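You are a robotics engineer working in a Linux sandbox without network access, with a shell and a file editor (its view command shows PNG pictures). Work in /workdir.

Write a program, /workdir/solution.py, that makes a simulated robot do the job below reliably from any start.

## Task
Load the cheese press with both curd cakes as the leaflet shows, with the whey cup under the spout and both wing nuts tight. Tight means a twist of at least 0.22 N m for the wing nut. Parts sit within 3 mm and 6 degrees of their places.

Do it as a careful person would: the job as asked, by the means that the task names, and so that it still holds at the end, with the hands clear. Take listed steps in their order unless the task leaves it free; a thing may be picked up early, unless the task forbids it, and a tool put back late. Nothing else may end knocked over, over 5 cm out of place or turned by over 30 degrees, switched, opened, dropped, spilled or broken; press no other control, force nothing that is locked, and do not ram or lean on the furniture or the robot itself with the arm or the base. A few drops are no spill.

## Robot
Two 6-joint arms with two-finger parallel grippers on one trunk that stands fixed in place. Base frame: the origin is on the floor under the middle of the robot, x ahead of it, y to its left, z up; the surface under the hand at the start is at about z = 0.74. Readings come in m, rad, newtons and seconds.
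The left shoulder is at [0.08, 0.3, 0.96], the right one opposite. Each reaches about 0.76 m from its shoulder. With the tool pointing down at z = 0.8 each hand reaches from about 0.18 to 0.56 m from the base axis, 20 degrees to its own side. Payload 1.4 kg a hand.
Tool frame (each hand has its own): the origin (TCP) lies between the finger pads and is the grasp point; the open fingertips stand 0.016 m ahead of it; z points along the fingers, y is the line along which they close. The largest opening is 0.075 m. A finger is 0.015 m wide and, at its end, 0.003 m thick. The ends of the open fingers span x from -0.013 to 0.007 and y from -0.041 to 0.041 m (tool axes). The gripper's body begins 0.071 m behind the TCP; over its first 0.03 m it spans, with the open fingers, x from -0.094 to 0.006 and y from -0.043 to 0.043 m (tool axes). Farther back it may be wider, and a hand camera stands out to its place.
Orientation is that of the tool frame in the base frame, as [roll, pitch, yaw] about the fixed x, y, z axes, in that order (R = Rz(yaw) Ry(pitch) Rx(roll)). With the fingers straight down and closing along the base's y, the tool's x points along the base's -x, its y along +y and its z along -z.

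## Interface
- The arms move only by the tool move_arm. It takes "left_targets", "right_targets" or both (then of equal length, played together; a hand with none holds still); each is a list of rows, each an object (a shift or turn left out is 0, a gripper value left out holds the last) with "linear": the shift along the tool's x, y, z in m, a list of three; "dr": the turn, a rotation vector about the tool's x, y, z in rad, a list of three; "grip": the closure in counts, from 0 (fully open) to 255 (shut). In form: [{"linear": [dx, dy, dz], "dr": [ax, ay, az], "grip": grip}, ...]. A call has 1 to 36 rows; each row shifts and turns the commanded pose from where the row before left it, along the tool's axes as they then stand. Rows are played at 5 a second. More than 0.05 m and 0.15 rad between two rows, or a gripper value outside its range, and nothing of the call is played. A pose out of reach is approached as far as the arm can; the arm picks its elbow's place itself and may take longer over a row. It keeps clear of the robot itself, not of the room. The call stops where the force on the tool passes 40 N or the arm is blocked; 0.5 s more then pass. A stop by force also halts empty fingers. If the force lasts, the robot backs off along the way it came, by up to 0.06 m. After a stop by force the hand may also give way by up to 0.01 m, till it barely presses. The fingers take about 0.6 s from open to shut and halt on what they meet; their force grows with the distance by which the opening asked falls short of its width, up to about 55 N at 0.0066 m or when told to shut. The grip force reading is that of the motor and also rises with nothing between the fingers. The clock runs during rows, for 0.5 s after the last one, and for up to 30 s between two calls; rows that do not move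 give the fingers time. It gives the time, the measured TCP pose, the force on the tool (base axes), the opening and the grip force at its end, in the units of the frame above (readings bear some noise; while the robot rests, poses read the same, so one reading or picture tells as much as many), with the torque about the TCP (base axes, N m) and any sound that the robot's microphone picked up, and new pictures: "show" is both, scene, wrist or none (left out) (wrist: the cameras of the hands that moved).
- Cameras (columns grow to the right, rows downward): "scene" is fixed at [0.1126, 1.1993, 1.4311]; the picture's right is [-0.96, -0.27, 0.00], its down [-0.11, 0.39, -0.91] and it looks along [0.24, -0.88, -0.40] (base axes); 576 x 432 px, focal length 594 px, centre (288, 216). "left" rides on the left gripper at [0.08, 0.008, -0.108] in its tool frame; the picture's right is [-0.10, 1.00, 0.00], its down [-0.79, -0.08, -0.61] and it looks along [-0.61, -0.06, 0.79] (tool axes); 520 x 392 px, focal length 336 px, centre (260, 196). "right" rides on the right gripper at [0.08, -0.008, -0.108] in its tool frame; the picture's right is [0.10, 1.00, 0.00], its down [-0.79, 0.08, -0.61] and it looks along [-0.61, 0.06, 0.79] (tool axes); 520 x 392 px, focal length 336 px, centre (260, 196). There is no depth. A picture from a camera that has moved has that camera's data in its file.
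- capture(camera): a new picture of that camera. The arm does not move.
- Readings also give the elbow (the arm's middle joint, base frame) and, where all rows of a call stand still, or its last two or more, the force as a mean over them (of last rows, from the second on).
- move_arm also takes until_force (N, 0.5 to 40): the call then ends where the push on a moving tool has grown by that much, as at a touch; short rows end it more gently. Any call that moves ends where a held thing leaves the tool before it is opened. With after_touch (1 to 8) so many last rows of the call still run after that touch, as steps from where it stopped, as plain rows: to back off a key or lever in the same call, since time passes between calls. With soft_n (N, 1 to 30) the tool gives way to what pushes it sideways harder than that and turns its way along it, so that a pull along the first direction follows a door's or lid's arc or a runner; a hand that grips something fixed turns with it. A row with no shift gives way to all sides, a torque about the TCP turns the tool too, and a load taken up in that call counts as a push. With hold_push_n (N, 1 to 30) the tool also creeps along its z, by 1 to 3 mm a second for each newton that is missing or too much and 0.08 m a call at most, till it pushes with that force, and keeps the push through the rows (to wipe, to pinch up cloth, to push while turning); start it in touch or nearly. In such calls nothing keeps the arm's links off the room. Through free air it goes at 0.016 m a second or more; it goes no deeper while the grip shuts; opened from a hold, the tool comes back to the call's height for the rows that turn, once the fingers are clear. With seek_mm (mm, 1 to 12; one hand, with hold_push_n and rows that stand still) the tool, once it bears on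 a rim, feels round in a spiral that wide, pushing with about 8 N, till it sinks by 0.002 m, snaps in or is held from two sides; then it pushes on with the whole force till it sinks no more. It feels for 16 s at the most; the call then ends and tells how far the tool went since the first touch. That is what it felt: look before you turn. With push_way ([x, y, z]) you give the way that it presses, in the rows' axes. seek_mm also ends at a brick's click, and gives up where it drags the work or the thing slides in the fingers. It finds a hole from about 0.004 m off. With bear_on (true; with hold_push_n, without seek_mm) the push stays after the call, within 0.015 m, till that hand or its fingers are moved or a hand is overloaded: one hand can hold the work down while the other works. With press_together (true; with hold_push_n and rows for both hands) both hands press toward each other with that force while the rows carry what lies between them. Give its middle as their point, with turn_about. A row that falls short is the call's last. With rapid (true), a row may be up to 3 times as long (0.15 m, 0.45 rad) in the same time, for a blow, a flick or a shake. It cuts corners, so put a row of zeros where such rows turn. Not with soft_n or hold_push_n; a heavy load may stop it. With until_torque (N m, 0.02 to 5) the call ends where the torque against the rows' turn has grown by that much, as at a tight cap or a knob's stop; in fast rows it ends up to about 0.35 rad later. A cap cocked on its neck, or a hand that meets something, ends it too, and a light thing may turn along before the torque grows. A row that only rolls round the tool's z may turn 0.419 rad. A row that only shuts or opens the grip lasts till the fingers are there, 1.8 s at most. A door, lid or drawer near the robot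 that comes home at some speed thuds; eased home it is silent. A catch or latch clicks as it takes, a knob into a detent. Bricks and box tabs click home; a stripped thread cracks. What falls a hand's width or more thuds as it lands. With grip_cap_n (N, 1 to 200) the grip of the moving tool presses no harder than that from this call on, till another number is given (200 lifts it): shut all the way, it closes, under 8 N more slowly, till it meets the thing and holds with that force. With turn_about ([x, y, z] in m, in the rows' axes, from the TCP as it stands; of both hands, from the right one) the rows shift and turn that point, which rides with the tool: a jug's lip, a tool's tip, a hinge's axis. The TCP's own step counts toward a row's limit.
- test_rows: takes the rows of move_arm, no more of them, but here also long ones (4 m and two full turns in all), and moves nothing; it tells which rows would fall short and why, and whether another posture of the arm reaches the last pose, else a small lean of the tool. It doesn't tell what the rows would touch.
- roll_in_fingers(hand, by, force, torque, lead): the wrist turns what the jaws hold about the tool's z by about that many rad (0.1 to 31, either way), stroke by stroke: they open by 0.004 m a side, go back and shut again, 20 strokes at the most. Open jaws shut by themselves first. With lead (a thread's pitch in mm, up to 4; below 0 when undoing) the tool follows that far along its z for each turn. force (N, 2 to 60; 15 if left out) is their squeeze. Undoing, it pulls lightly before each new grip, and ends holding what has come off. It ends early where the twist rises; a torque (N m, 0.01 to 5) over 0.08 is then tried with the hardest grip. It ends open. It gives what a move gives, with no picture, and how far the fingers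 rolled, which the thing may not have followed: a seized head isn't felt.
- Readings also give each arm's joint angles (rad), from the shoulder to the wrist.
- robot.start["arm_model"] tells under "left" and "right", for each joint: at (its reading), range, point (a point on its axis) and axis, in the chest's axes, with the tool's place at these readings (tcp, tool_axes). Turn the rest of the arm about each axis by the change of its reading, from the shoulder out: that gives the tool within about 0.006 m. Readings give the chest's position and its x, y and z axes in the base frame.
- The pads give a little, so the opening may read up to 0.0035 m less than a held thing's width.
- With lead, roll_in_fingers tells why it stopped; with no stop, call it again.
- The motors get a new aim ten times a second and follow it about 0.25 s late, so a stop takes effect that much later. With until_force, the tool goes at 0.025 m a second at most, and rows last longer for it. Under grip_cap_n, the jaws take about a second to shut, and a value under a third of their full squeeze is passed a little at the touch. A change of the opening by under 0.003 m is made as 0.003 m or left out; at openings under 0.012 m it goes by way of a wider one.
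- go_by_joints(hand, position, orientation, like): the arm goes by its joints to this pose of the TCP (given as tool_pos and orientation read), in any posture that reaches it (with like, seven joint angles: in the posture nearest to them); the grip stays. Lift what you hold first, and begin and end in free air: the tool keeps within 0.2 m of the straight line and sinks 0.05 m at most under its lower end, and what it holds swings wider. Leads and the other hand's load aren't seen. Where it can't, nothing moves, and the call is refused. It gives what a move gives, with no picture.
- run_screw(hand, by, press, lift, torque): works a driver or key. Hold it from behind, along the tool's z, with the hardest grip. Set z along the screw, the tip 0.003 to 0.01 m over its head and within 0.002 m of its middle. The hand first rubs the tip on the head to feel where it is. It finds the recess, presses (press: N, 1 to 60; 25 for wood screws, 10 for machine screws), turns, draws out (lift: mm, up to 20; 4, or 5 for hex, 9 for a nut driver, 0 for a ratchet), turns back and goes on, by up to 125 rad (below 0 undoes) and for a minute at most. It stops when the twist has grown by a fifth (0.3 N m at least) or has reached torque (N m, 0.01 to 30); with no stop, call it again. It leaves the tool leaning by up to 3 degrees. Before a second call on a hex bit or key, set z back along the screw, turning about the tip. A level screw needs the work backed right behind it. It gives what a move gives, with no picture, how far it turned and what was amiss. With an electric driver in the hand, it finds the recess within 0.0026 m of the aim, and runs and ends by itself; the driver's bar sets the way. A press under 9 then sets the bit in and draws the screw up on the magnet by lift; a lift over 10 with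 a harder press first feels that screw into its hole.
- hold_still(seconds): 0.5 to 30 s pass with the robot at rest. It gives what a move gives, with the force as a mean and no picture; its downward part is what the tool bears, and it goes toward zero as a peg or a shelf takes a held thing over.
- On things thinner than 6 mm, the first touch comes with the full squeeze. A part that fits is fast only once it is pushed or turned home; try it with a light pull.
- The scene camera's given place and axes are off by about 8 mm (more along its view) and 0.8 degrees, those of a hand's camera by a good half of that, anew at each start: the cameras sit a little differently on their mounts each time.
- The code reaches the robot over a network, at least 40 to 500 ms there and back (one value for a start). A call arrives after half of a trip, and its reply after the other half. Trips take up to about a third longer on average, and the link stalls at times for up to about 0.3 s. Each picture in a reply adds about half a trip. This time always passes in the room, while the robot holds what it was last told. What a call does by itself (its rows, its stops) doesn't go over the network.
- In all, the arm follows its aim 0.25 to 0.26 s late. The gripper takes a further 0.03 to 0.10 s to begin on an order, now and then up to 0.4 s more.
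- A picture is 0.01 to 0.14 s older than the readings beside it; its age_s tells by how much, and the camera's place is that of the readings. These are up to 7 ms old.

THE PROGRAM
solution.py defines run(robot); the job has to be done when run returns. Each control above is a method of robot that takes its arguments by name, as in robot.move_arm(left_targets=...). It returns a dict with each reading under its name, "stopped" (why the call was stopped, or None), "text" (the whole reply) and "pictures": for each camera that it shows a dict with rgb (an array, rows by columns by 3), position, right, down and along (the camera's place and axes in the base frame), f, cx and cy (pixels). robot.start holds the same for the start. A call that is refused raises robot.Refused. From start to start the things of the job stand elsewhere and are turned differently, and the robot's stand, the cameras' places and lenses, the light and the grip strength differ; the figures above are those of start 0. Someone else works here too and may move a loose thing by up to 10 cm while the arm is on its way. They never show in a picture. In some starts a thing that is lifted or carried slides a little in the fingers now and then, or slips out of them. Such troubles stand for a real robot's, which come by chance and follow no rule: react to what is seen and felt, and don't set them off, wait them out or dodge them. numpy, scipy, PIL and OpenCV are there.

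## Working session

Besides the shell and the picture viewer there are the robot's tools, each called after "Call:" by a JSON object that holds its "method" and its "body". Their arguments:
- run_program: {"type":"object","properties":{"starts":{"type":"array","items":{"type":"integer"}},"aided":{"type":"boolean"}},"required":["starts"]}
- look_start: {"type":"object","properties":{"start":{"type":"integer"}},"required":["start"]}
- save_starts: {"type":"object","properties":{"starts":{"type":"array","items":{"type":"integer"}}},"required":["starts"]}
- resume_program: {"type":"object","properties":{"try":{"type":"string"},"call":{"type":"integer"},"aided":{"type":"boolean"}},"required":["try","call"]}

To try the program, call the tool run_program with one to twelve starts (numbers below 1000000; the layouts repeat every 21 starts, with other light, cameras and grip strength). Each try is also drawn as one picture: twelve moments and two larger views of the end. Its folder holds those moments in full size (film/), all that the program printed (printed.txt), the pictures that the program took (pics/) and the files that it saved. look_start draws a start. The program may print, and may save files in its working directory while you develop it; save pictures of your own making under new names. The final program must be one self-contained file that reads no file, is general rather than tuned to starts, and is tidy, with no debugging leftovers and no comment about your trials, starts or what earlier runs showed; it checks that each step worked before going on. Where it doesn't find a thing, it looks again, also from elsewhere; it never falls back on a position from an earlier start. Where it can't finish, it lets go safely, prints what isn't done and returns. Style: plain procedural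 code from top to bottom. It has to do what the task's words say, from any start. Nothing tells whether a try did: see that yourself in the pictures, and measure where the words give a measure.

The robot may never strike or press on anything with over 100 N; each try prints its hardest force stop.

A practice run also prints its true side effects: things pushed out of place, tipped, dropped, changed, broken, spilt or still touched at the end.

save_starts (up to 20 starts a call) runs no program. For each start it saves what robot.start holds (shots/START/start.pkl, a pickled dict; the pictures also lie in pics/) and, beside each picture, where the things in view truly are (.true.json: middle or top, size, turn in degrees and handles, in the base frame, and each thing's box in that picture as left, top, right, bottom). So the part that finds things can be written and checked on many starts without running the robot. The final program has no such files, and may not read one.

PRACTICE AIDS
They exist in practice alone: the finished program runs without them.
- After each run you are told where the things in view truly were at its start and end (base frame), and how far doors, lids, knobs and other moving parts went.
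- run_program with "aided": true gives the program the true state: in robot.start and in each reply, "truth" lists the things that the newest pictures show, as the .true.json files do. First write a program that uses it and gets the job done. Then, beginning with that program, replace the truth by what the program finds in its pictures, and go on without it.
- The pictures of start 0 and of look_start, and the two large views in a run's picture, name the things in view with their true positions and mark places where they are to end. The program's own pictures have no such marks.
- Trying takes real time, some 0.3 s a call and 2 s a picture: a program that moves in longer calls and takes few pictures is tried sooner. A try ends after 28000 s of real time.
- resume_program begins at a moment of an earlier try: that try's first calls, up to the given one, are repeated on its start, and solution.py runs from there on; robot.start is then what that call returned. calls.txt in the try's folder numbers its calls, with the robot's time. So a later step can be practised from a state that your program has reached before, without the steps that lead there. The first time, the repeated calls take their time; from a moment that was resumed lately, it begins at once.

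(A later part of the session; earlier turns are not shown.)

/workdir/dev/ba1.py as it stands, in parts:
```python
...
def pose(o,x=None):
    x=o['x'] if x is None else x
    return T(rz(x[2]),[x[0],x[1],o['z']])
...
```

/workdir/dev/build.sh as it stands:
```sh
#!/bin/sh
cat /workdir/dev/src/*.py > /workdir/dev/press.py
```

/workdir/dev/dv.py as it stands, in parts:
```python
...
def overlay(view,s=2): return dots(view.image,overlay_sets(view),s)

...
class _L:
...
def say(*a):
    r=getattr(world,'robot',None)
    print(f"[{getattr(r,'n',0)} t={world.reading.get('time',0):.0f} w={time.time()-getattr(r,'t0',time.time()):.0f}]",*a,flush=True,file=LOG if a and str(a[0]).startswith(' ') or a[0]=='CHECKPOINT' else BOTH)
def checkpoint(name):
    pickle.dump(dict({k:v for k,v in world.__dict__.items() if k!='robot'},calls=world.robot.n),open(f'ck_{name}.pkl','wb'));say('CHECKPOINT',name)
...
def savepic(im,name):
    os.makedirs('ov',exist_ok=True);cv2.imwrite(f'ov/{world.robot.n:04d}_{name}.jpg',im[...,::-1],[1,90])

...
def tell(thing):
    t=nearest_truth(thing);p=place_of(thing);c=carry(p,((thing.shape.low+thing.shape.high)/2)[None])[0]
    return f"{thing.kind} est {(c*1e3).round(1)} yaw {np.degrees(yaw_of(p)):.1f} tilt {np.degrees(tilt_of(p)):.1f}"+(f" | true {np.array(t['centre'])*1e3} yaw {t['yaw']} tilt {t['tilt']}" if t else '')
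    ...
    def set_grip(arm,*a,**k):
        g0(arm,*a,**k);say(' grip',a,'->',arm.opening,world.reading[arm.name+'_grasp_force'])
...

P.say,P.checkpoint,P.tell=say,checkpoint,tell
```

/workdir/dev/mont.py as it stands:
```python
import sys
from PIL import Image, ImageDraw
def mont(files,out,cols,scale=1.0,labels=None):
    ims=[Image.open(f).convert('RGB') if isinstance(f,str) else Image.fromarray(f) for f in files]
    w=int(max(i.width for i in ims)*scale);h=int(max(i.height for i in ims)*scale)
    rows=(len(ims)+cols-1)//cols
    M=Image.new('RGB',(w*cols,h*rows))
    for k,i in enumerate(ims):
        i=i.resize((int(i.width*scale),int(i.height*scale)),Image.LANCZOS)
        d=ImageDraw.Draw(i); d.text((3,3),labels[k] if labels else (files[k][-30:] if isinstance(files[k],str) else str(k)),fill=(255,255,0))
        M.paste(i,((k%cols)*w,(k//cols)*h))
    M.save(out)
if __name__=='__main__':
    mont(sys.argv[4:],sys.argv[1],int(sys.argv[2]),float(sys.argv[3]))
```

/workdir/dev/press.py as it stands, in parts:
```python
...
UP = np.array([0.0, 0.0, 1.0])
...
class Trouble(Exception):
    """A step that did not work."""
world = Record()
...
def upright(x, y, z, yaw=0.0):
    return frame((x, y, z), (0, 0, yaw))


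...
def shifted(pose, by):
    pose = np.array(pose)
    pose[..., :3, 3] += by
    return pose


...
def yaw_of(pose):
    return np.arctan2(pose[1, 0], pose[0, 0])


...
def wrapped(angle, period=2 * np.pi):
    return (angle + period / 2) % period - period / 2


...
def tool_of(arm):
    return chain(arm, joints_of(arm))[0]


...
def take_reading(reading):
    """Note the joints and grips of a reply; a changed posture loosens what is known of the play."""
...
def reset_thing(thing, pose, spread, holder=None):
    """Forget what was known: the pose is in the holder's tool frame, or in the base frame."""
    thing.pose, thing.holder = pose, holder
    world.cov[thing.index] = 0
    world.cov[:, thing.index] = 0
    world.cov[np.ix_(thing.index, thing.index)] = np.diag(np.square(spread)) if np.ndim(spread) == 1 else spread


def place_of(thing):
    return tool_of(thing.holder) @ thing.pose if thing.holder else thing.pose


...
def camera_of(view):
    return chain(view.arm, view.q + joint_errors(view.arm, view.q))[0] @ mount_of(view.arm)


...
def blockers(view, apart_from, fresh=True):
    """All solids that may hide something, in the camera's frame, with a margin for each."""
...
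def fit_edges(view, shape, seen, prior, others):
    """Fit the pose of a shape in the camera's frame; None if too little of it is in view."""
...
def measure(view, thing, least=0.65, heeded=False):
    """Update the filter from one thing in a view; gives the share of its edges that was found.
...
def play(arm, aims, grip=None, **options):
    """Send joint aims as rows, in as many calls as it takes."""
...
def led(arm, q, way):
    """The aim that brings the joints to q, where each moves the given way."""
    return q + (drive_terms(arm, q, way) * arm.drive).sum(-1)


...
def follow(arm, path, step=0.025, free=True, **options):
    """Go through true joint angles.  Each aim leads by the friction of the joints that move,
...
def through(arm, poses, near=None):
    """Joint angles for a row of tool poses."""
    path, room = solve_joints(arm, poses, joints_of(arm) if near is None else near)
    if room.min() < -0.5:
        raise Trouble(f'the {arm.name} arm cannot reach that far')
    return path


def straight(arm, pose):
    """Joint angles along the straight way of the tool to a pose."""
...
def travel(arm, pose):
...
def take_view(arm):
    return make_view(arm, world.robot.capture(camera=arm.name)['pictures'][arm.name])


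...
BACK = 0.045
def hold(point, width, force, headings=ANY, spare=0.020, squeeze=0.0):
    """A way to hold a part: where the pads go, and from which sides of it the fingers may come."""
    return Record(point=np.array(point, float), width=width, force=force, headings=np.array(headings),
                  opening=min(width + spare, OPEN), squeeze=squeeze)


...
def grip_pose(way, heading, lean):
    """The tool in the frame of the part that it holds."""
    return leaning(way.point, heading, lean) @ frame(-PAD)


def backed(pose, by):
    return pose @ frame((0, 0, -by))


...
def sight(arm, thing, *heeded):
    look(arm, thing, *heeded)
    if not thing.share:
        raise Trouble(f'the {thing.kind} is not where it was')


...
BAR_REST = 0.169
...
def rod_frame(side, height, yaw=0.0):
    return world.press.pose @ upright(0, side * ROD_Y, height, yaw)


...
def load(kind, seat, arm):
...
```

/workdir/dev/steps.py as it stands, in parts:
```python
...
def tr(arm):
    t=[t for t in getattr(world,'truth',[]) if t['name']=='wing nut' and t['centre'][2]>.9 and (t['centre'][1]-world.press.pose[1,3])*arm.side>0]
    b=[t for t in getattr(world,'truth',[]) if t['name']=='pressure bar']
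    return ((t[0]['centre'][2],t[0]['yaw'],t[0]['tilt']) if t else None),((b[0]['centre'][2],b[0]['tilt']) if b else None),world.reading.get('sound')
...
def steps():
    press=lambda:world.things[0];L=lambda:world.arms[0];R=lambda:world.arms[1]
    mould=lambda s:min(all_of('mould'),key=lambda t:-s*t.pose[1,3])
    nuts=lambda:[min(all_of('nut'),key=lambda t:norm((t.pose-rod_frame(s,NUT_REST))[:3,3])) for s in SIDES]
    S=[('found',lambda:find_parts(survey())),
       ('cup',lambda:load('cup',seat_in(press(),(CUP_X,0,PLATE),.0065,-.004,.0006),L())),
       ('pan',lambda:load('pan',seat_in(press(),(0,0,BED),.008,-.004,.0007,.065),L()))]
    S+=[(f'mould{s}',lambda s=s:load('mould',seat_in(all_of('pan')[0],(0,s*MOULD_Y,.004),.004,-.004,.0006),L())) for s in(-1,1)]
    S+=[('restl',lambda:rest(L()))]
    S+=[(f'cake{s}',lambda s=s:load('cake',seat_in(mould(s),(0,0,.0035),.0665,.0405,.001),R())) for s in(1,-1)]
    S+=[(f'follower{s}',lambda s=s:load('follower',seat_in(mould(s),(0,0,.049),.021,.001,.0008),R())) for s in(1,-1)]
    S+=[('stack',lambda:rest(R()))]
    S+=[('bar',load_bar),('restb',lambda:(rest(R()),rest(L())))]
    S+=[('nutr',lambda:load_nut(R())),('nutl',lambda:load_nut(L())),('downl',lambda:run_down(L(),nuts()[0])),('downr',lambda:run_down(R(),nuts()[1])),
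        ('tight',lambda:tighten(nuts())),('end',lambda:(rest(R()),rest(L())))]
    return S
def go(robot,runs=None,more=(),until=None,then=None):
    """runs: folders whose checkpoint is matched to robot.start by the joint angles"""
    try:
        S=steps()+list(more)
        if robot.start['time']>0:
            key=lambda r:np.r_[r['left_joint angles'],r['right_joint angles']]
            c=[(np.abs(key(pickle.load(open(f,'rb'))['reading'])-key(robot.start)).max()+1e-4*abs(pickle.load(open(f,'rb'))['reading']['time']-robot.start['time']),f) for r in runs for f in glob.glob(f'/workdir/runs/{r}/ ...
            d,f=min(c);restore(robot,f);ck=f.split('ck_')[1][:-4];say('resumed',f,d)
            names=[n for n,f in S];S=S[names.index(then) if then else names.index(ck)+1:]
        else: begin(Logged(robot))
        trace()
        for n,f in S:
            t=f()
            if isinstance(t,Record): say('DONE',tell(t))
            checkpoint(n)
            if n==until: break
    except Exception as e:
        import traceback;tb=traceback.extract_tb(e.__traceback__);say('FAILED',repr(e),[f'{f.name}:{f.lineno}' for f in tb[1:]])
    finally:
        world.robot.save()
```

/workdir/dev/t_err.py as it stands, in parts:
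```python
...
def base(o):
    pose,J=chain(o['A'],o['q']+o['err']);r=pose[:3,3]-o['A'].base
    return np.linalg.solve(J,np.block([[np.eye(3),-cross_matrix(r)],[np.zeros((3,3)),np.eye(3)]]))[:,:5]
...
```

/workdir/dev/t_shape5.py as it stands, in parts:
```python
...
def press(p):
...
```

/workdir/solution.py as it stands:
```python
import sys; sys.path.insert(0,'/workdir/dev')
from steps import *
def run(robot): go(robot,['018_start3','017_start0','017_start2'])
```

```bash
cd /workdir/runs/023_start3; cat ../../dev/crop.py; python - <<'EOF'
import cv2,numpy as np
ims=[cv2.imread(f'ov/{n:04d}_l.jpg') for n in (507,513,519,531)]
print(ims[0].shape)
c=[cv2.resize(i[260:560,330:730],None,fx=1.6,fy=1.6,interpolation=cv2.INTER_CUBIC) for i in ims]
cv2.imwrite('/workdir/dev/m.png',np.vstack([np.hstack(c[:2]),np.hstack(c[2:])]))
EOF
```

```text
import sys
from PIL import Image
import numpy as np
from mont import mont
# crop.py cols x0 y0 x1 y1 scale files   (box in 2x overlay pixels)
c=int(sys.argv[1]);b=tuple(map(int,sys.argv[2:6]));s=float(sys.argv[6]);F=sys.argv[7:]
ims=[]
for f in F:
    a=np.array(Image.open(f).convert('RGB').crop(b)).astype(float);ims.append((255*(a/255)**.7).astype(np.uint8)[::-1,::-1].copy())
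mont(ims,'/workdir/dev/m.png',c,s,[f[-22:] for f in F])
(784, 1040, 3)
```

View /workdir/dev/m.png

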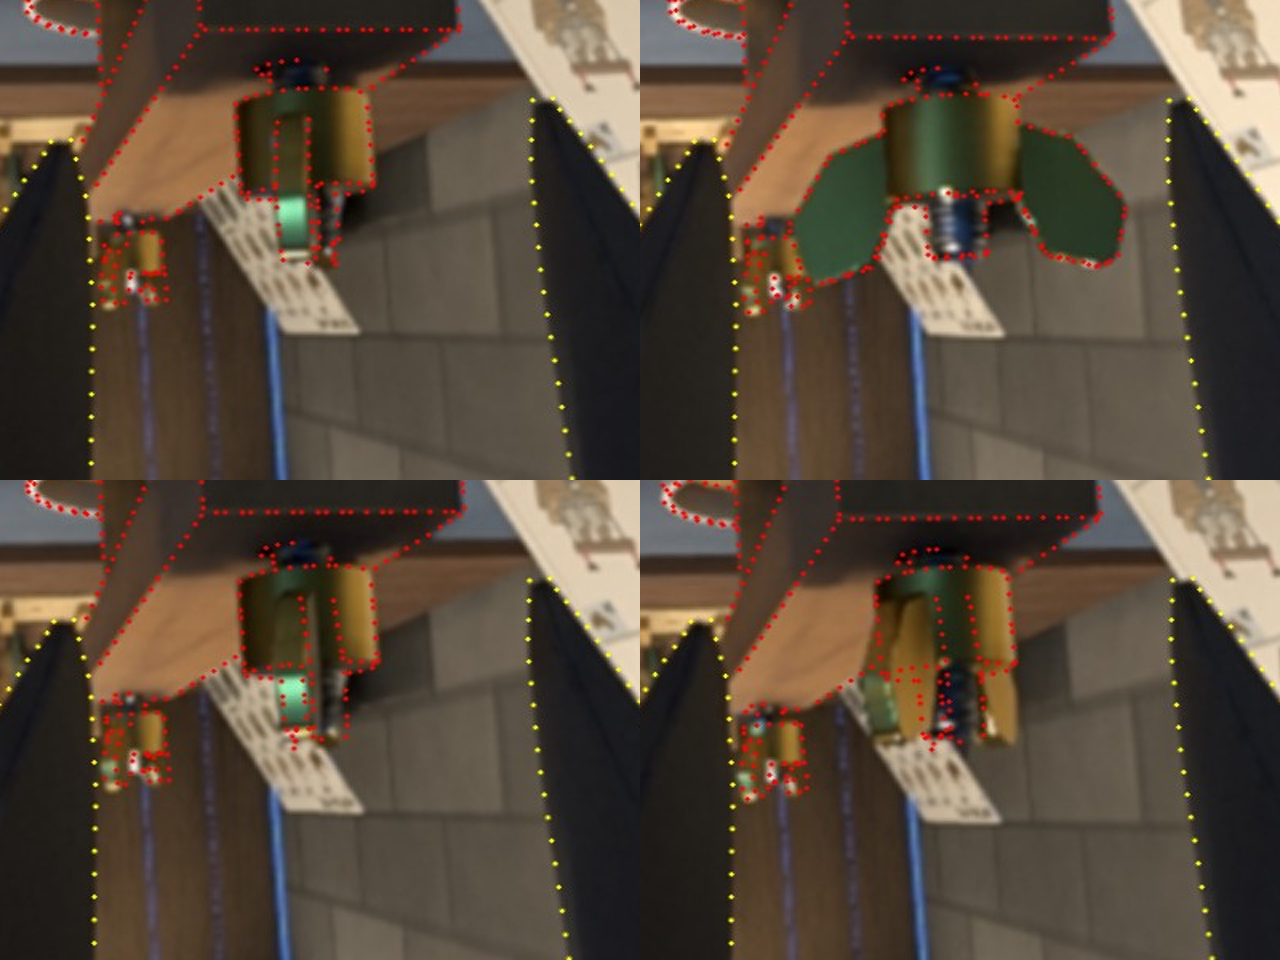

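```bash
cd /workdir/dev; cat > src/86_nuts.py <<'EOF'
# ---------------------------------------------------------------- the wing nuts

THREAD_START = 0.192
NUT_REST = BAR_REST + 0.016
TURNING = (hold((0, 0, 0.0078), 0.018, 50), hold((0.002, 0, 0.0078), 0.0435, 30))
TURNING_LEAN = 0.84
TURNING_OPEN = 0.06
ON_ROD = np.array([0.0004, 0.0004, 0.0005, 0.003, 0.003, 0.03])
TIGHT = 0.36


def height_on_rod(nut):
    return (inv(world.press.pose) @ place_of(nut))[2, 3]


def bearing(arm, point):
    return np.arctan2(*(point[:2] - arm.base[:2])[::-1])


def heading_of(arm):
    return np.arctan2(*tool_of(arm)[1::-1, 2])


def around_nut(nut, way, heading, sink=0.0):
    return upright(*(nut.pose[:3, 3] - sink * UP), heading) @ grip_pose(way, 0, TURNING_LEAN)


def swing(arm, nut, way, headings, sink=0.0):
    """Carry the fingers round a nut from one heading to another."""
    headings = np.linspace(*headings, int(abs(headings[1] - headings[0]) / 0.2) + 2)[1:]
    follow(arm, through(arm, [around_nut(nut, way, heading, sink) for heading in headings]), 0.033, free=False)


def see_nut(arm, nut):
    """Measure how high a nut is on its rod and how it is turned."""
    view = take_view(arm)
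    measure(view, world.press, 0.5, True)
    height, yaw = np.clip(height_on_rod(nut), NUT_REST - 0.005, THREAD_START), yaw_of(inv(world.press.pose) @ nut.pose)
    others, turns = blockers(view, nut), np.radians(np.arange(-90, 90, 7.5))
    fits = [fit_edges(view, nut.shape, inv(camera_of(view)) @ rod_frame(arm.side, height, yaw + turn),
                      np.diag(np.square(ON_ROD * (1.5, 1.5, 1.5, 1, 1, 1))), others) for turn in turns]
    scores = [fit.share - 0.05 * abs(turn) if fit else 0 for fit, turn in zip(fits, turns)]
    say(' turns', np.round(scores, 2))
    best = np.argmax(scores)
    if scores[best] < 0.5:
        raise Trouble(f'the {arm.name} nut is not seen on its rod')
    reset_thing(nut, rod_frame(arm.side, height, yaw + turns[best] + fits[best].x[5]), ON_ROD)
    measure(view, nut, 0.5)
    savepic(overlay(view), arm.name[0])


def twist_on(arm, nut):
    """The torque with which the nut resists being tightened."""
    lever = tool_of(arm)[:3, 3] - nut.pose[:3, 3]
    return (world.reading[arm.name + '_wrist_torque'] + np.cross(lever, world.reading[arm.name + '_contact_force']))[2]


def steady_twist(arm, nut):
    twists = []
    for _ in range(4):
        take_reading(world.robot.hold_still(seconds=0.5))
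        twists.append(twist_on(arm, nut))
    return np.mean(twists)


def go_to_nut(arm, nut):
    """Bring the open fingers to both sides of a nut on its rod."""
    middle = bearing(arm, nut.pose[:3, 3])
    set_grip(arm, TURNING_OPEN)
    travel(arm, backed(around_nut(nut, TURNING[0], middle), BACK))
    sight(arm, nut)
    follow(arm, straight(arm, around_nut(nut, TURNING[0], middle, -0.002)), 0.012)
    see_nut(arm, nut)


def leave_nut(arm):
    follow(arm, straight(arm, shifted(backed(tool_of(arm), BACK), 0.01 * UP)), 0.012, free=False)


def stroke(arm, nut, step):
    """Turn a nut by about a quarter, by its hub or by its wing tips, as they happen to stand."""
    middle = bearing(arm, nut.pose[:3, 3])
    end = middle - 0.85
    start = min(end + 0.3 + (yaw_of(nut.pose) - end - 0.3) % (np.pi / 2), middle + 0.9)
    way = TURNING[int(abs(wrapped(start - yaw_of(nut.pose), np.pi)) > np.pi / 4)]
    swing(arm, nut, way, (heading_of(arm), start))
    set_grip(arm, 0, way.force)
    say(' stroke', arm.name, np.degrees([start, middle]), arm.opening)
    offset, twist = yaw_of(nut.pose) - heading_of(arm), 0
    sink = 0.003 if height_on_rod(nut) > THREAD_START - 0.001 else 0.0003
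    headings = np.linspace(start, end, int((start - end) / step) + 2)
    for ends in zip(headings, headings[1:]):
        if abs(arm.opening + 0.001 - way.width) > 0.003:
            break
        swing(arm, nut, way, ends, sink)
        twist = twist_on(arm, nut)
        if twist > TIGHT - 0.1:
            twist = steady_twist(arm, nut)
        say('  ', round(np.degrees(ends[1])), round(np.degrees(heading_of(arm)), 1), round(twist, 3), world.reading[arm.name + '_contact_force'], arm.opening, tr(arm))
        if twist > TIGHT:
            break
    nut.pose = upright(*nut.pose[:3, 3], heading_of(arm) + offset)
    play(arm, [led(arm, arm.q, 0)])
    set_grip(arm, TURNING_OPEN)
    swing(arm, nut, TURNING[0], (heading_of(arm), middle), -0.001)
    see_nut(arm, nut)
    say(' free', tell(nut), round(height_on_rod(nut), 4), round(twist, 2))
    return twist


def run_down(arm, nut):
    """Turn a nut down until it is about to touch the bar."""
    go_to_nut(arm, nut)
    for _ in range(45):
        if height_on_rod(nut) < NUT_REST + 0.0006 or stroke(arm, nut, 2) > TIGHT:
            return
    raise Trouble(f'the {arm.name} nut does not go down')


def tighten(nuts):
    """Take turns at the nuts, so that the bar stays level, until both are found tight in a row."""
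    tight = 0
    for turn in range(60):
        twist = stroke(world.arms[turn % 2], nuts[turn % 2], 0.2)
        say('twist', turn, twist)
        tight = tight + 1 if twist > TIGHT else 0
        checkpoint(f't{turn}')
        if tight == 3:
            return
    raise Trouble('the nuts do not get tight')
EOF
sh build.sh; sed -i 's/^P.say,P.checkpoint,P.tell=say,checkpoint,tell/P.say,P.checkpoint,P.tell,P.savepic,P.overlay=say,checkpoint,tell,savepic,overlay/' dv.py
sed -i "s/('end',lambda:(rest(R()),rest(L())))/('end',lambda:(leave_nut(R()),leave_nut(L()),rest(R()),rest(L())))/" steps.py
sed -i "s/\['018_start3',/['023_start3',/" ../solution.py
```

```text
(no output)
```

Call:
{"method": "resume_program", "body": {"try": "023_start3", "call": 441, "aided": true}}

```text
start 3: the program ran to its end; ended at 821 s after 19 calls; force stops 0; side effects: press bar is still touched; picture: runs/024_start3/film.png
truly, at the start (base frame, m): whey pan middle [0.557, 0.231, 0.749], turned -91.0 degrees; cheese mould middle [0.333, 0.226, 0.775], turned -74.0 degrees; curd cake middle [0.367, -0.18, 0.774], turned -84.0 degrees; wooden follower middle [0.509, -0.181, 0.767], turned -89.0 degrees; cheese mould middle [0.449, 0.21, 0.775], turned -91.0 degrees; curd cake middle [0.377, -0.263, 0.774], turned -84.0 degrees; wooden follower middle [0.614, -0.313, 0.767], turned -98.0 degrees; pressure bar middle [0.543, -0.384, 0.748], turned -2.0 degrees; whey cup middle [0.54, 0.435, 0.762], turned -80.0 degrees; wing nut middle [0.389, -0.479, 0.751], turned -80.0 degrees; wing nut middle [0.638, -0.464, 0.751], turned -77.0 degrees; curd board middle [0.372, -0.222, 0.746], turned -84.0 degrees
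truly, at the end (base frame, m): whey pan middle [0.523, 0.0, 0.811], turned -91.0 degrees; cheese mould middle [0.538, 0.04, 0.841], turned -5.0 degrees; wooden follower middle [0.537, -0.04, 0.882], turned -140.0 degrees; cheese mould middle [0.537, -0.04, 0.841], turned -82.0 degrees; wooden follower middle [0.539, 0.04, 0.882], turned -48.0 degrees; pressure bar middle [0.538, -0.001, 0.917], turned 90.0 degrees; whey cup middle [0.447, 0.0, 0.772], turned -66.0 degrees; wing nut middle [0.538, 0.1, 0.943], turned -75.0 degrees; wing nut middle [0.538, -0.1, 0.943], turned -61.0 degrees; press leaflet middle [0.753, 0.007, 0.873], turned -86.0 degrees; curd board middle [0.372, -0.222, 0.746], turned -84.0 degrees
[441 t=788 w=0] resumed /workdir/runs/023_start3/ck_nutl.pkl 0.0
[460 t=820 w=32] FAILED Trouble('the left nut is not seen on its rod') ['<lambda>:21', 'run_down:1574', 'stroke:1565', 'see_nut:1505']
```

```bash
cd /workdir/runs/024_start3; cat trace.txt | cut -c1-220; ls ov pics; python - <<'EOF'
import cv2,numpy as np,glob
ims=[cv2.imread(f) for f in sorted(glob.glob('ov/*'))[-2:]]+[cv2.resize(cv2.imread(f),None,fx=2,fy=2,interpolation=cv2.INTER_CUBIC) for f in sorted(glob.glob('pics/*.png'))[-2:]]
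c=[cv2.resize(i[::-1,::-1],None,fx=.7,fy=.7,interpolation=cv2.INTER_AREA) for i in ims]
cv2.imwrite('/workdir/dev/m.png',np.vstack([np.hstack(c[:2]),np.hstack(c[2:])]))
EOF
```

```text
[441 t=788 w=0] resumed /workdir/runs/023_start3/ck_nutl.pkl 0.0
[442 t=790 w=1]  grip (0.06,) -> 0.0597 0.1
[444 t=792 w=3]  look l pre0.92 mou0.79 mou0.86 fol0.95 fol0.00 bar0.71 pan0.73 nut0.77 nut0.89
[446 t=795 w=6]  turns [0.61 0.43 0.43 0.46 0.43 0.39 0.29 0.4  0.44 0.48 0.67 0.7  0.86 0.82 0.68 0.6  0.43 0.42 0.37 0.39 0.36 0.39 0.47 0.46]
[448 t=799 w=10]  grip (0, 30) -> 0.0426 26.1
[448 t=799 w=10]  stroke left [-29.32 -23.12] 0.0426
[449 t=802 w=13]    -72 -71.3 0.057 [0.5, 0.0, 0.8] 0.0426 ((0.943, 19.0, 0), (0.917, 0), None)
[451 t=804 w=14]  grip (0.06,) -> 0.0596 0.0
[453 t=808 w=17]  turns [0.36 0.34 0.32 0.29 0.51 0.52 0.43 0.51 0.43 0.51 0.42 0.35 0.91 0.56 0.39 0.42 0.4  0.33 0.38 0.28 0.36 0.45 0.45 0.41]
[453 t=808 w=18]  free nut est [532.6  98.4 943.3] yaw 17.7 tilt 0.0 | true [538. 100. 943.] yaw 19.0 tilt 0 0.1926 0.06
[455 t=812 w=21]  grip (0, 50) -> 0.016 53.9
[455 t=812 w=21]  stroke left [ 17.66 -23.1 ] 0.016
[456 t=817 w=27]    -72 -85.1 0.035 [1.7, -0.5, 2.4] 0.0159 ((0.943, -65.0, 0), (0.917, 0), None)
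[458 t=820 w=30]  grip (0.06,) -> 0.0611 4.0
[460 t=820 w=32]  turns [0.21 0.22 0.34 0.26 0.24 0.3  0.35 0.39 0.25 0.44 0.35 0.4  0.44 0.29 0.16 0.27 0.33 0.23 0.33 0.26 0.18 0.21 0.15 0.22]
[460 t=820 w=32] FAILED Trouble('the left nut is not seen on its rod') ['<lambda>:21', 'run_down:1574', 'stroke:1565', 'see_nut:1505']
ov:
0444_l.jpg
0446_l.jpg
0453_l.jpg

pics:
492_left.json
492_left.png
495_left.json
495_left.png
497_left.json
497_left.png
505_left.json
505_left.png
512_left.json
512_left.png
```

View /workdir/dev/m.png

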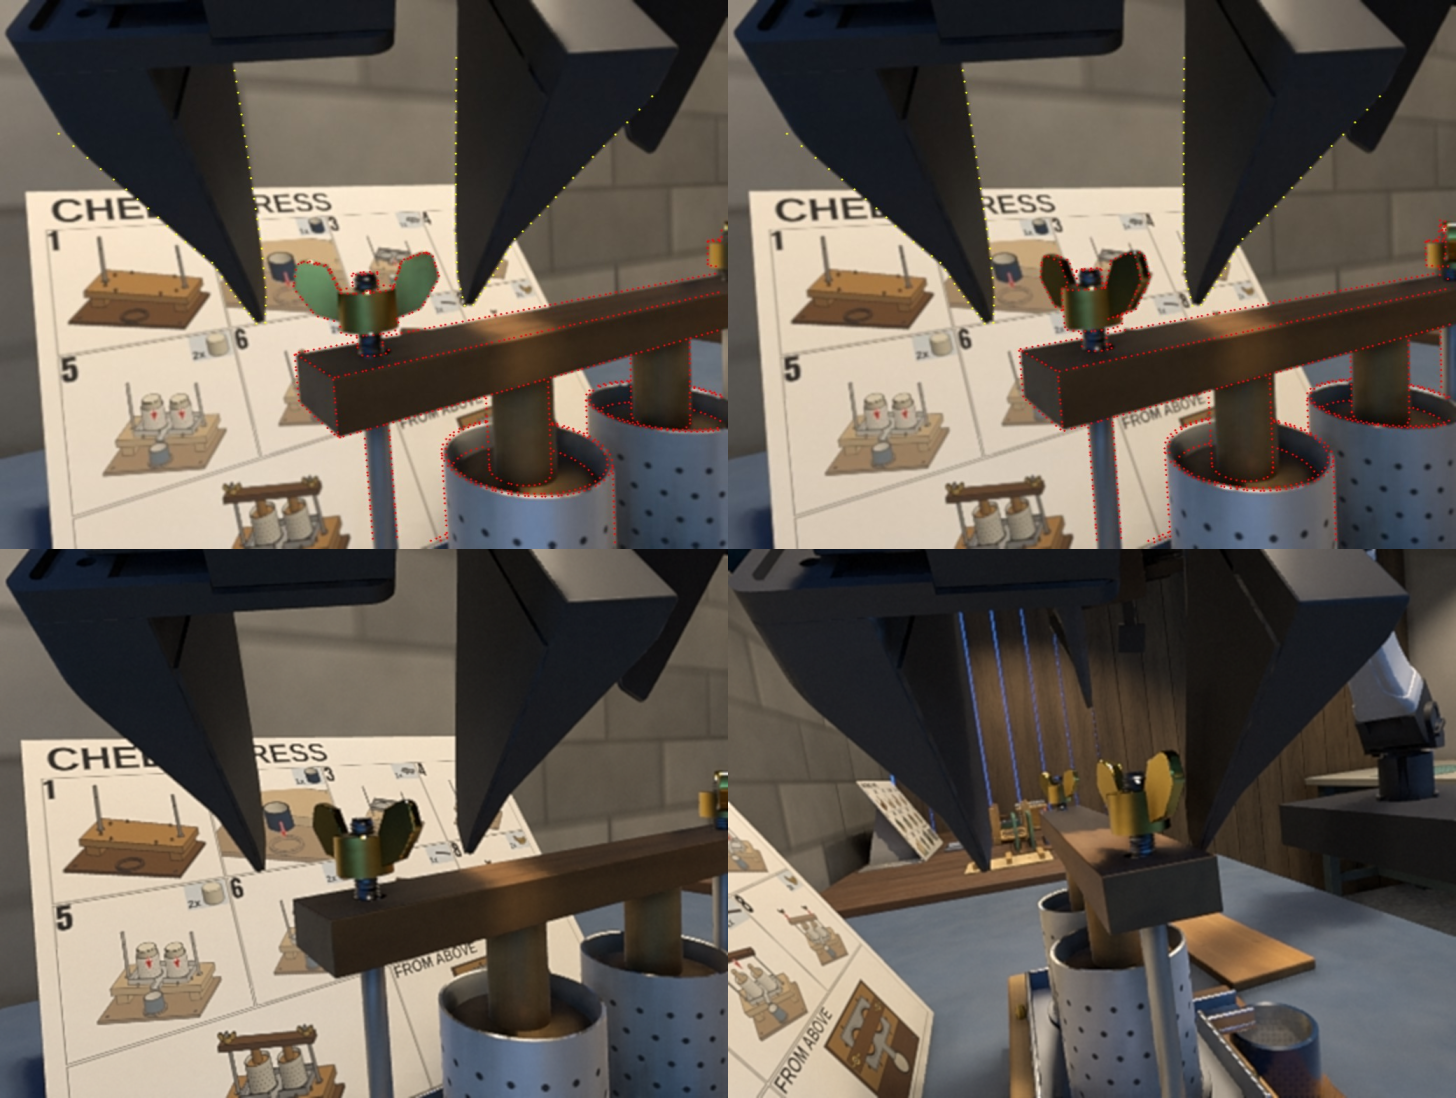

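```bash
cd /workdir/dev; python - <<'EOF'
from dv import *
log=pickle.load(open('/workdir/runs/024_start3/log.pkl','rb'))
for i,(m,kw,r) in enumerate(log):
    print(441+i,m,{k:(len(v) if isinstance(v,list) else v) for k,v in kw.items()},r['time'],np.array(r['left_joint angles']),r['stopped'],r['left_contact_force'],r['left_wrist_torque'])
    if i>=13: print('    ',r['text'][:400].replace('\n',' | '))
EOF
tail -30 /workdir/runs/024_start3/calls.txt | cut -c1-200
```

```text
441 start {} 788.3 [ 0.38  0.41  0.    1.34  0.74  1.5  -0.13] None [-0.9, 0.4, -0.5] [0.02, 0.0, -0.02]
442 move_arm {'left_targets': 3, 'grip_cap_n': 200} 789.8 [ 0.38  0.41  0.    1.34  0.74  1.5  -0.13] None [-0.6, 0.0, -0.5] [0.0, 0.01, -0.02]
443 move_arm {'left_targets': 7} 791.8 [ 0.4   0.19  0.    1.78  0.29  1.58 -0.01] None [1.0, 0.2, 0.4] [0.0, 0.04, 0.0]
431 775.5 s capture
432 775.9 s capture
433 777.8 s move_arm
434 779.4 s move_arm
435 779.4 s capture
436 779.9 s capture
437 783.6 s move_arm
438 783.7 s capture
439 785.5 s move_arm
440 788.3 s move_arm
441 788.3 s capture
442 789.8 s move_arm
443 791.8 s move_arm
444 791.8 s capture
445 794.8 s move_arm
446 794.9 s capture
447 797.3 s move_arm
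448 799.3 s move_arm
449 802.3 s move_arm
450 803.0 s move_arm
451 804.4 s move_arm
452 807.8 s move_arm
453 807.9 s capture
454 810.7 s move_arm
455 812.2 s move_arm
456 817.2 s move_arm
457 818.2 s move_arm
458 819.8 s move_arm
459 820.5 s move_arm
460 820.6 s captureTraceback (most recent call last):
  File "<stdin>", line 4, in <module>
KeyError: 'time'
```

```bash
cd /workdir/dev; python - <<'EOF'
from dv import *
log=pickle.load(open('/workdir/runs/024_start3/log.pkl','rb'))
for i,(m,kw,r) in enumerate(log):
    if m!='move_arm': continue
    print(441+i,m,{k:(len(v) if isinstance(v,list) else v) for k,v in kw.items()},r['time'],np.array(r['left_joint angles']),r['stopped'],r['left_contact_force'],r['left_wrist_torque'])
    if i>=13: print('    ',r['text'][:500].replace('\n',' | '))
print(log[0][2].keys())
EOF
```

```text
442 move_arm {'left_targets': 3, 'grip_cap_n': 200} 789.8 [ 0.38  0.41  0.    1.34  0.74  1.5  -0.13] None [-0.6, 0.0, -0.5] [0.0, 0.01, -0.02]
443 move_arm {'left_targets': 7} 791.8 [ 0.4   0.19  0.    1.78  0.29  1.58 -0.01] None [1.0, 0.2, 0.4] [0.0, 0.04, 0.0]
445 move_arm {'left_targets': 10} 794.8 [ 0.41  0.34  0.    1.71  0.21  1.58 -0.  ] None [1.4, -0.1, 0.5] [0.0, -0.01, 0.0]
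447 move_arm {'left_targets': 5} 797.3 [ 0.38  0.35  0.    1.71  0.2   1.48 -0.09] None [0.0, 0.1, 0.5] [0.0, 0.02, -0.03]
448 move_arm {'left_targets': 3, 'grip_cap_n': 30} 799.3 [ 0.38  0.35  0.    1.71  0.2   1.49 -0.09] None [0.4, -0.1, -0.1] [0.03, -0.02, 0.01]
449 move_arm {'left_targets': 12} 802.3 [ 0.24  0.56  0.    1.34  0.66  0.9  -0.82] None [0.5, 0.0, 0.8] [0.0, 0.07, 0.06]
450 move_arm {'left_targets': 1} 803.0 [ 0.24  0.56  0.    1.34  0.66  0.9  -0.82] None [3.3, -1.0, 2.0] [0.05, 0.15, 0.03]
451 move_arm {'left_targets': 3, 'grip_cap_n': 200} 804.4 [ 0.24  0.56  0.    1.34  0.66  0.9  -0.82] None [2.6, -0.6, -0.1] [0.0, 0.05, -0.01]
452 move_arm {'left_targets': 14} 807.8 [ 0.41  0.33  0.    1.73  0.19  1.57 -0.01] None [-1.9, 0.6, 0.3] [0.0, 0.0, -0.02]
454 move_arm {'left_targets': 12} 810.7 [0.51 0.4  0.   1.61 0.34 1.98 0.39] None [-4.3, 2.6, -0.3] [-0.02, -0.05, -0.03]
     time: 810.7 | left_tool_pos: [0.5272, 0.0944, 0.9587] | left_orientation: [-3.115, 0.867, -3.075] | left_contact_force: [-4.3, 2.6, -0.3] | left_wrist_torque: [-0.02, -0.05, -0.03] | left_grip_width: 0.0596 | left_grasp_force: 0.0 | left_joint angles: [0.513, 0.403, 0.0, 1.611, 0.335, 1.977, 0.394] | left_elbow: [0.1679, 0.239, 1.203] | left hand out of reach, approached as far as the arm can: row 7 (row 7: the arm would meet the other arm; short by 0.001 m and 0.07 rad) | right_tool_pos: [0.4973, -0.0113, 1.0033] | 
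455 move_arm {'left_targets': 3, 'grip_cap_n': 50} 812.2 [0.52 0.41 0.   1.61 0.34 1.98 0.4 ] None [-4.1, 1.7, 0.4] [0.15, 0.0, -0.05]
     time: 812.2 | left_tool_pos: [0.5271, 0.0934, 0.9583] | left_orientation: [-3.11, 0.868, -3.067] | left_contact_force: [-4.1, 1.7, 0.4] | left_mean force: [-3.34, 2.33, -0.14] | left_wrist_torque: [0.15, 0.0, -0.05] | left_grip_width: 0.016 | left_grasp_force: 53.9 | left_joint angles: [0.515, 0.407, 0.0, 1.607, 0.339, 1.981, 0.403] | left_elbow: [0.1679, 0.239, 1.203] | right_tool_pos: [0.4973, -0.0113, 1.0033] | right_orientation: [3.131, 0.621, -1.922] | right_contact_force: [0.4, -0.1, 0.5] | right_mean force: [0.15,
456 move_arm {'left_targets': 22} 817.2 [ 0.22  0.74  0.    1.01  1.04  0.81 -1.15] None [1.7, -0.5, 2.4] [0.18, 0.02, 0.05]
     time: 817.2 | left_tool_pos: [0.5381, 0.1051, 0.953] | left_orientation: [3.077, 0.824, 1.602] | left_contact_force: [1.7, -0.5, 2.4] | left_wrist_torque: [0.18, 0.02, 0.05] | left_grip_width: 0.0159 | left_grasp_force: 53.8 | left_joint angles: [0.22, 0.745, 0.0, 1.012, 1.038, 0.805, -1.152] | left_elbow: [0.2541, 0.257, 1.1542] | right_tool_pos: [0.4974, -0.0113, 1.0035] | right_orientation: [3.131, 0.621, -1.922] | right_contact_force: [0.7, 0.1, 0.1] | right_wrist_torque: [-0.01, 0.0, 0.02] | right_grip_width: 0.0537
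457 move_arm {'left_targets': 2} 818.2 [ 0.22  0.99  0.    0.49  1.44  0.78 -1.41] None [-28.7, 8.4, 4.9] [0.1, -1.15, -0.22]
     time: 818.2 | left_tool_pos: [0.5493, 0.1031, 0.9666] | left_orientation: [3.0, 0.805, 1.367] | left_contact_force: [-28.7, 8.4, 4.9] | left_wrist_torque: [0.1, -1.15, -0.22] | left_grip_width: 0.0159 | left_grasp_force: 54.0 | left_joint angles: [0.216, 0.993, 0.0, 0.494, 1.442, 0.778, -1.41] | left_elbow: [0.295, 0.248, 1.1041] | right_tool_pos: [0.4974, -0.0113, 1.0035] | right_orientation: [3.131, 0.623, -1.922] | right_contact_force: [1.1, 0.2, 0.1] | right_wrist_torque: [0.03, -0.04, 0.01] | right_grip_width: 0.053
458 move_arm {'left_targets': 3, 'grip_cap_n': 200} 819.8 [ 0.22  1.04  0.    0.48  1.43  0.78 -1.46] None [-8.4, 0.8, -1.4] [-0.07, -0.58, -0.12]
     time: 819.8 | left_tool_pos: [0.5547, 0.1019, 0.943] | left_orientation: [2.997, 0.8, 1.33] | left_contact_force: [-8.4, 0.8, -1.4] | left_mean force: [-13.54, 2.76, -1.32] | left_wrist_torque: [-0.07, -0.58, -0.12] | left_grip_width: 0.0611 | left_grasp_force: 4.0 | left_joint angles: [0.216, 1.045, 0.0, 0.483, 1.431, 0.778, -1.459] | left_elbow: [0.303, 0.247, 1.092] | right_tool_pos: [0.4974, -0.0114, 1.0035] | right_orientation: [3.131, 0.623, -1.922] | right_contact_force: [0.7, 0.4, -0.4] | right_mean force: [0.12,
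459 move_arm {'left_targets': 19} 820.5 [ 0.22  1.04  0.    0.48  1.43  0.78 -1.46] None [-8.7, 2.8, -1.1] [-0.1, -0.6, -0.14]
     time: 820.5 | left_tool_pos: [0.5547, 0.1019, 0.943] | left_orientation: [2.997, 0.8, 1.33] | left_contact_force: [-8.7, 2.8, -1.1] | left_wrist_torque: [-0.1, -0.6, -0.14] | left_grip_width: 0.0611 | left_grasp_force: 4.2 | left_joint angles: [0.216, 1.045, 0.0, 0.483, 1.431, 0.778, -1.459] | left_elbow: [0.303, 0.247, 1.092] | left hand out of reach, approached as far as the arm can: row 1 (row 1: joint 4 at its end (1 is at the shoulder); short by 0.015 m and 0.122 rad) | right_tool_pos: [0.4974, -0.0114, 1.0035
dict_keys(['stopped', 'text', 'time', 'left_tool_pos', 'left_orientation', 'left_contact_force', 'left_wrist_torque', 'left_grip_width', 'left_grasp_force', 'left_joint angles', 'left_elbow', 'right_tool_pos', 'right_orientation', 'right_contact_force', 'right_wrist_torque', 'right_grip_width', 'right_grasp_force', 'right_joint angles', 'right_elbow', 'chest position', 'chest axes', 'taken', 'truth', 'pictures', 'arm_model'])
```

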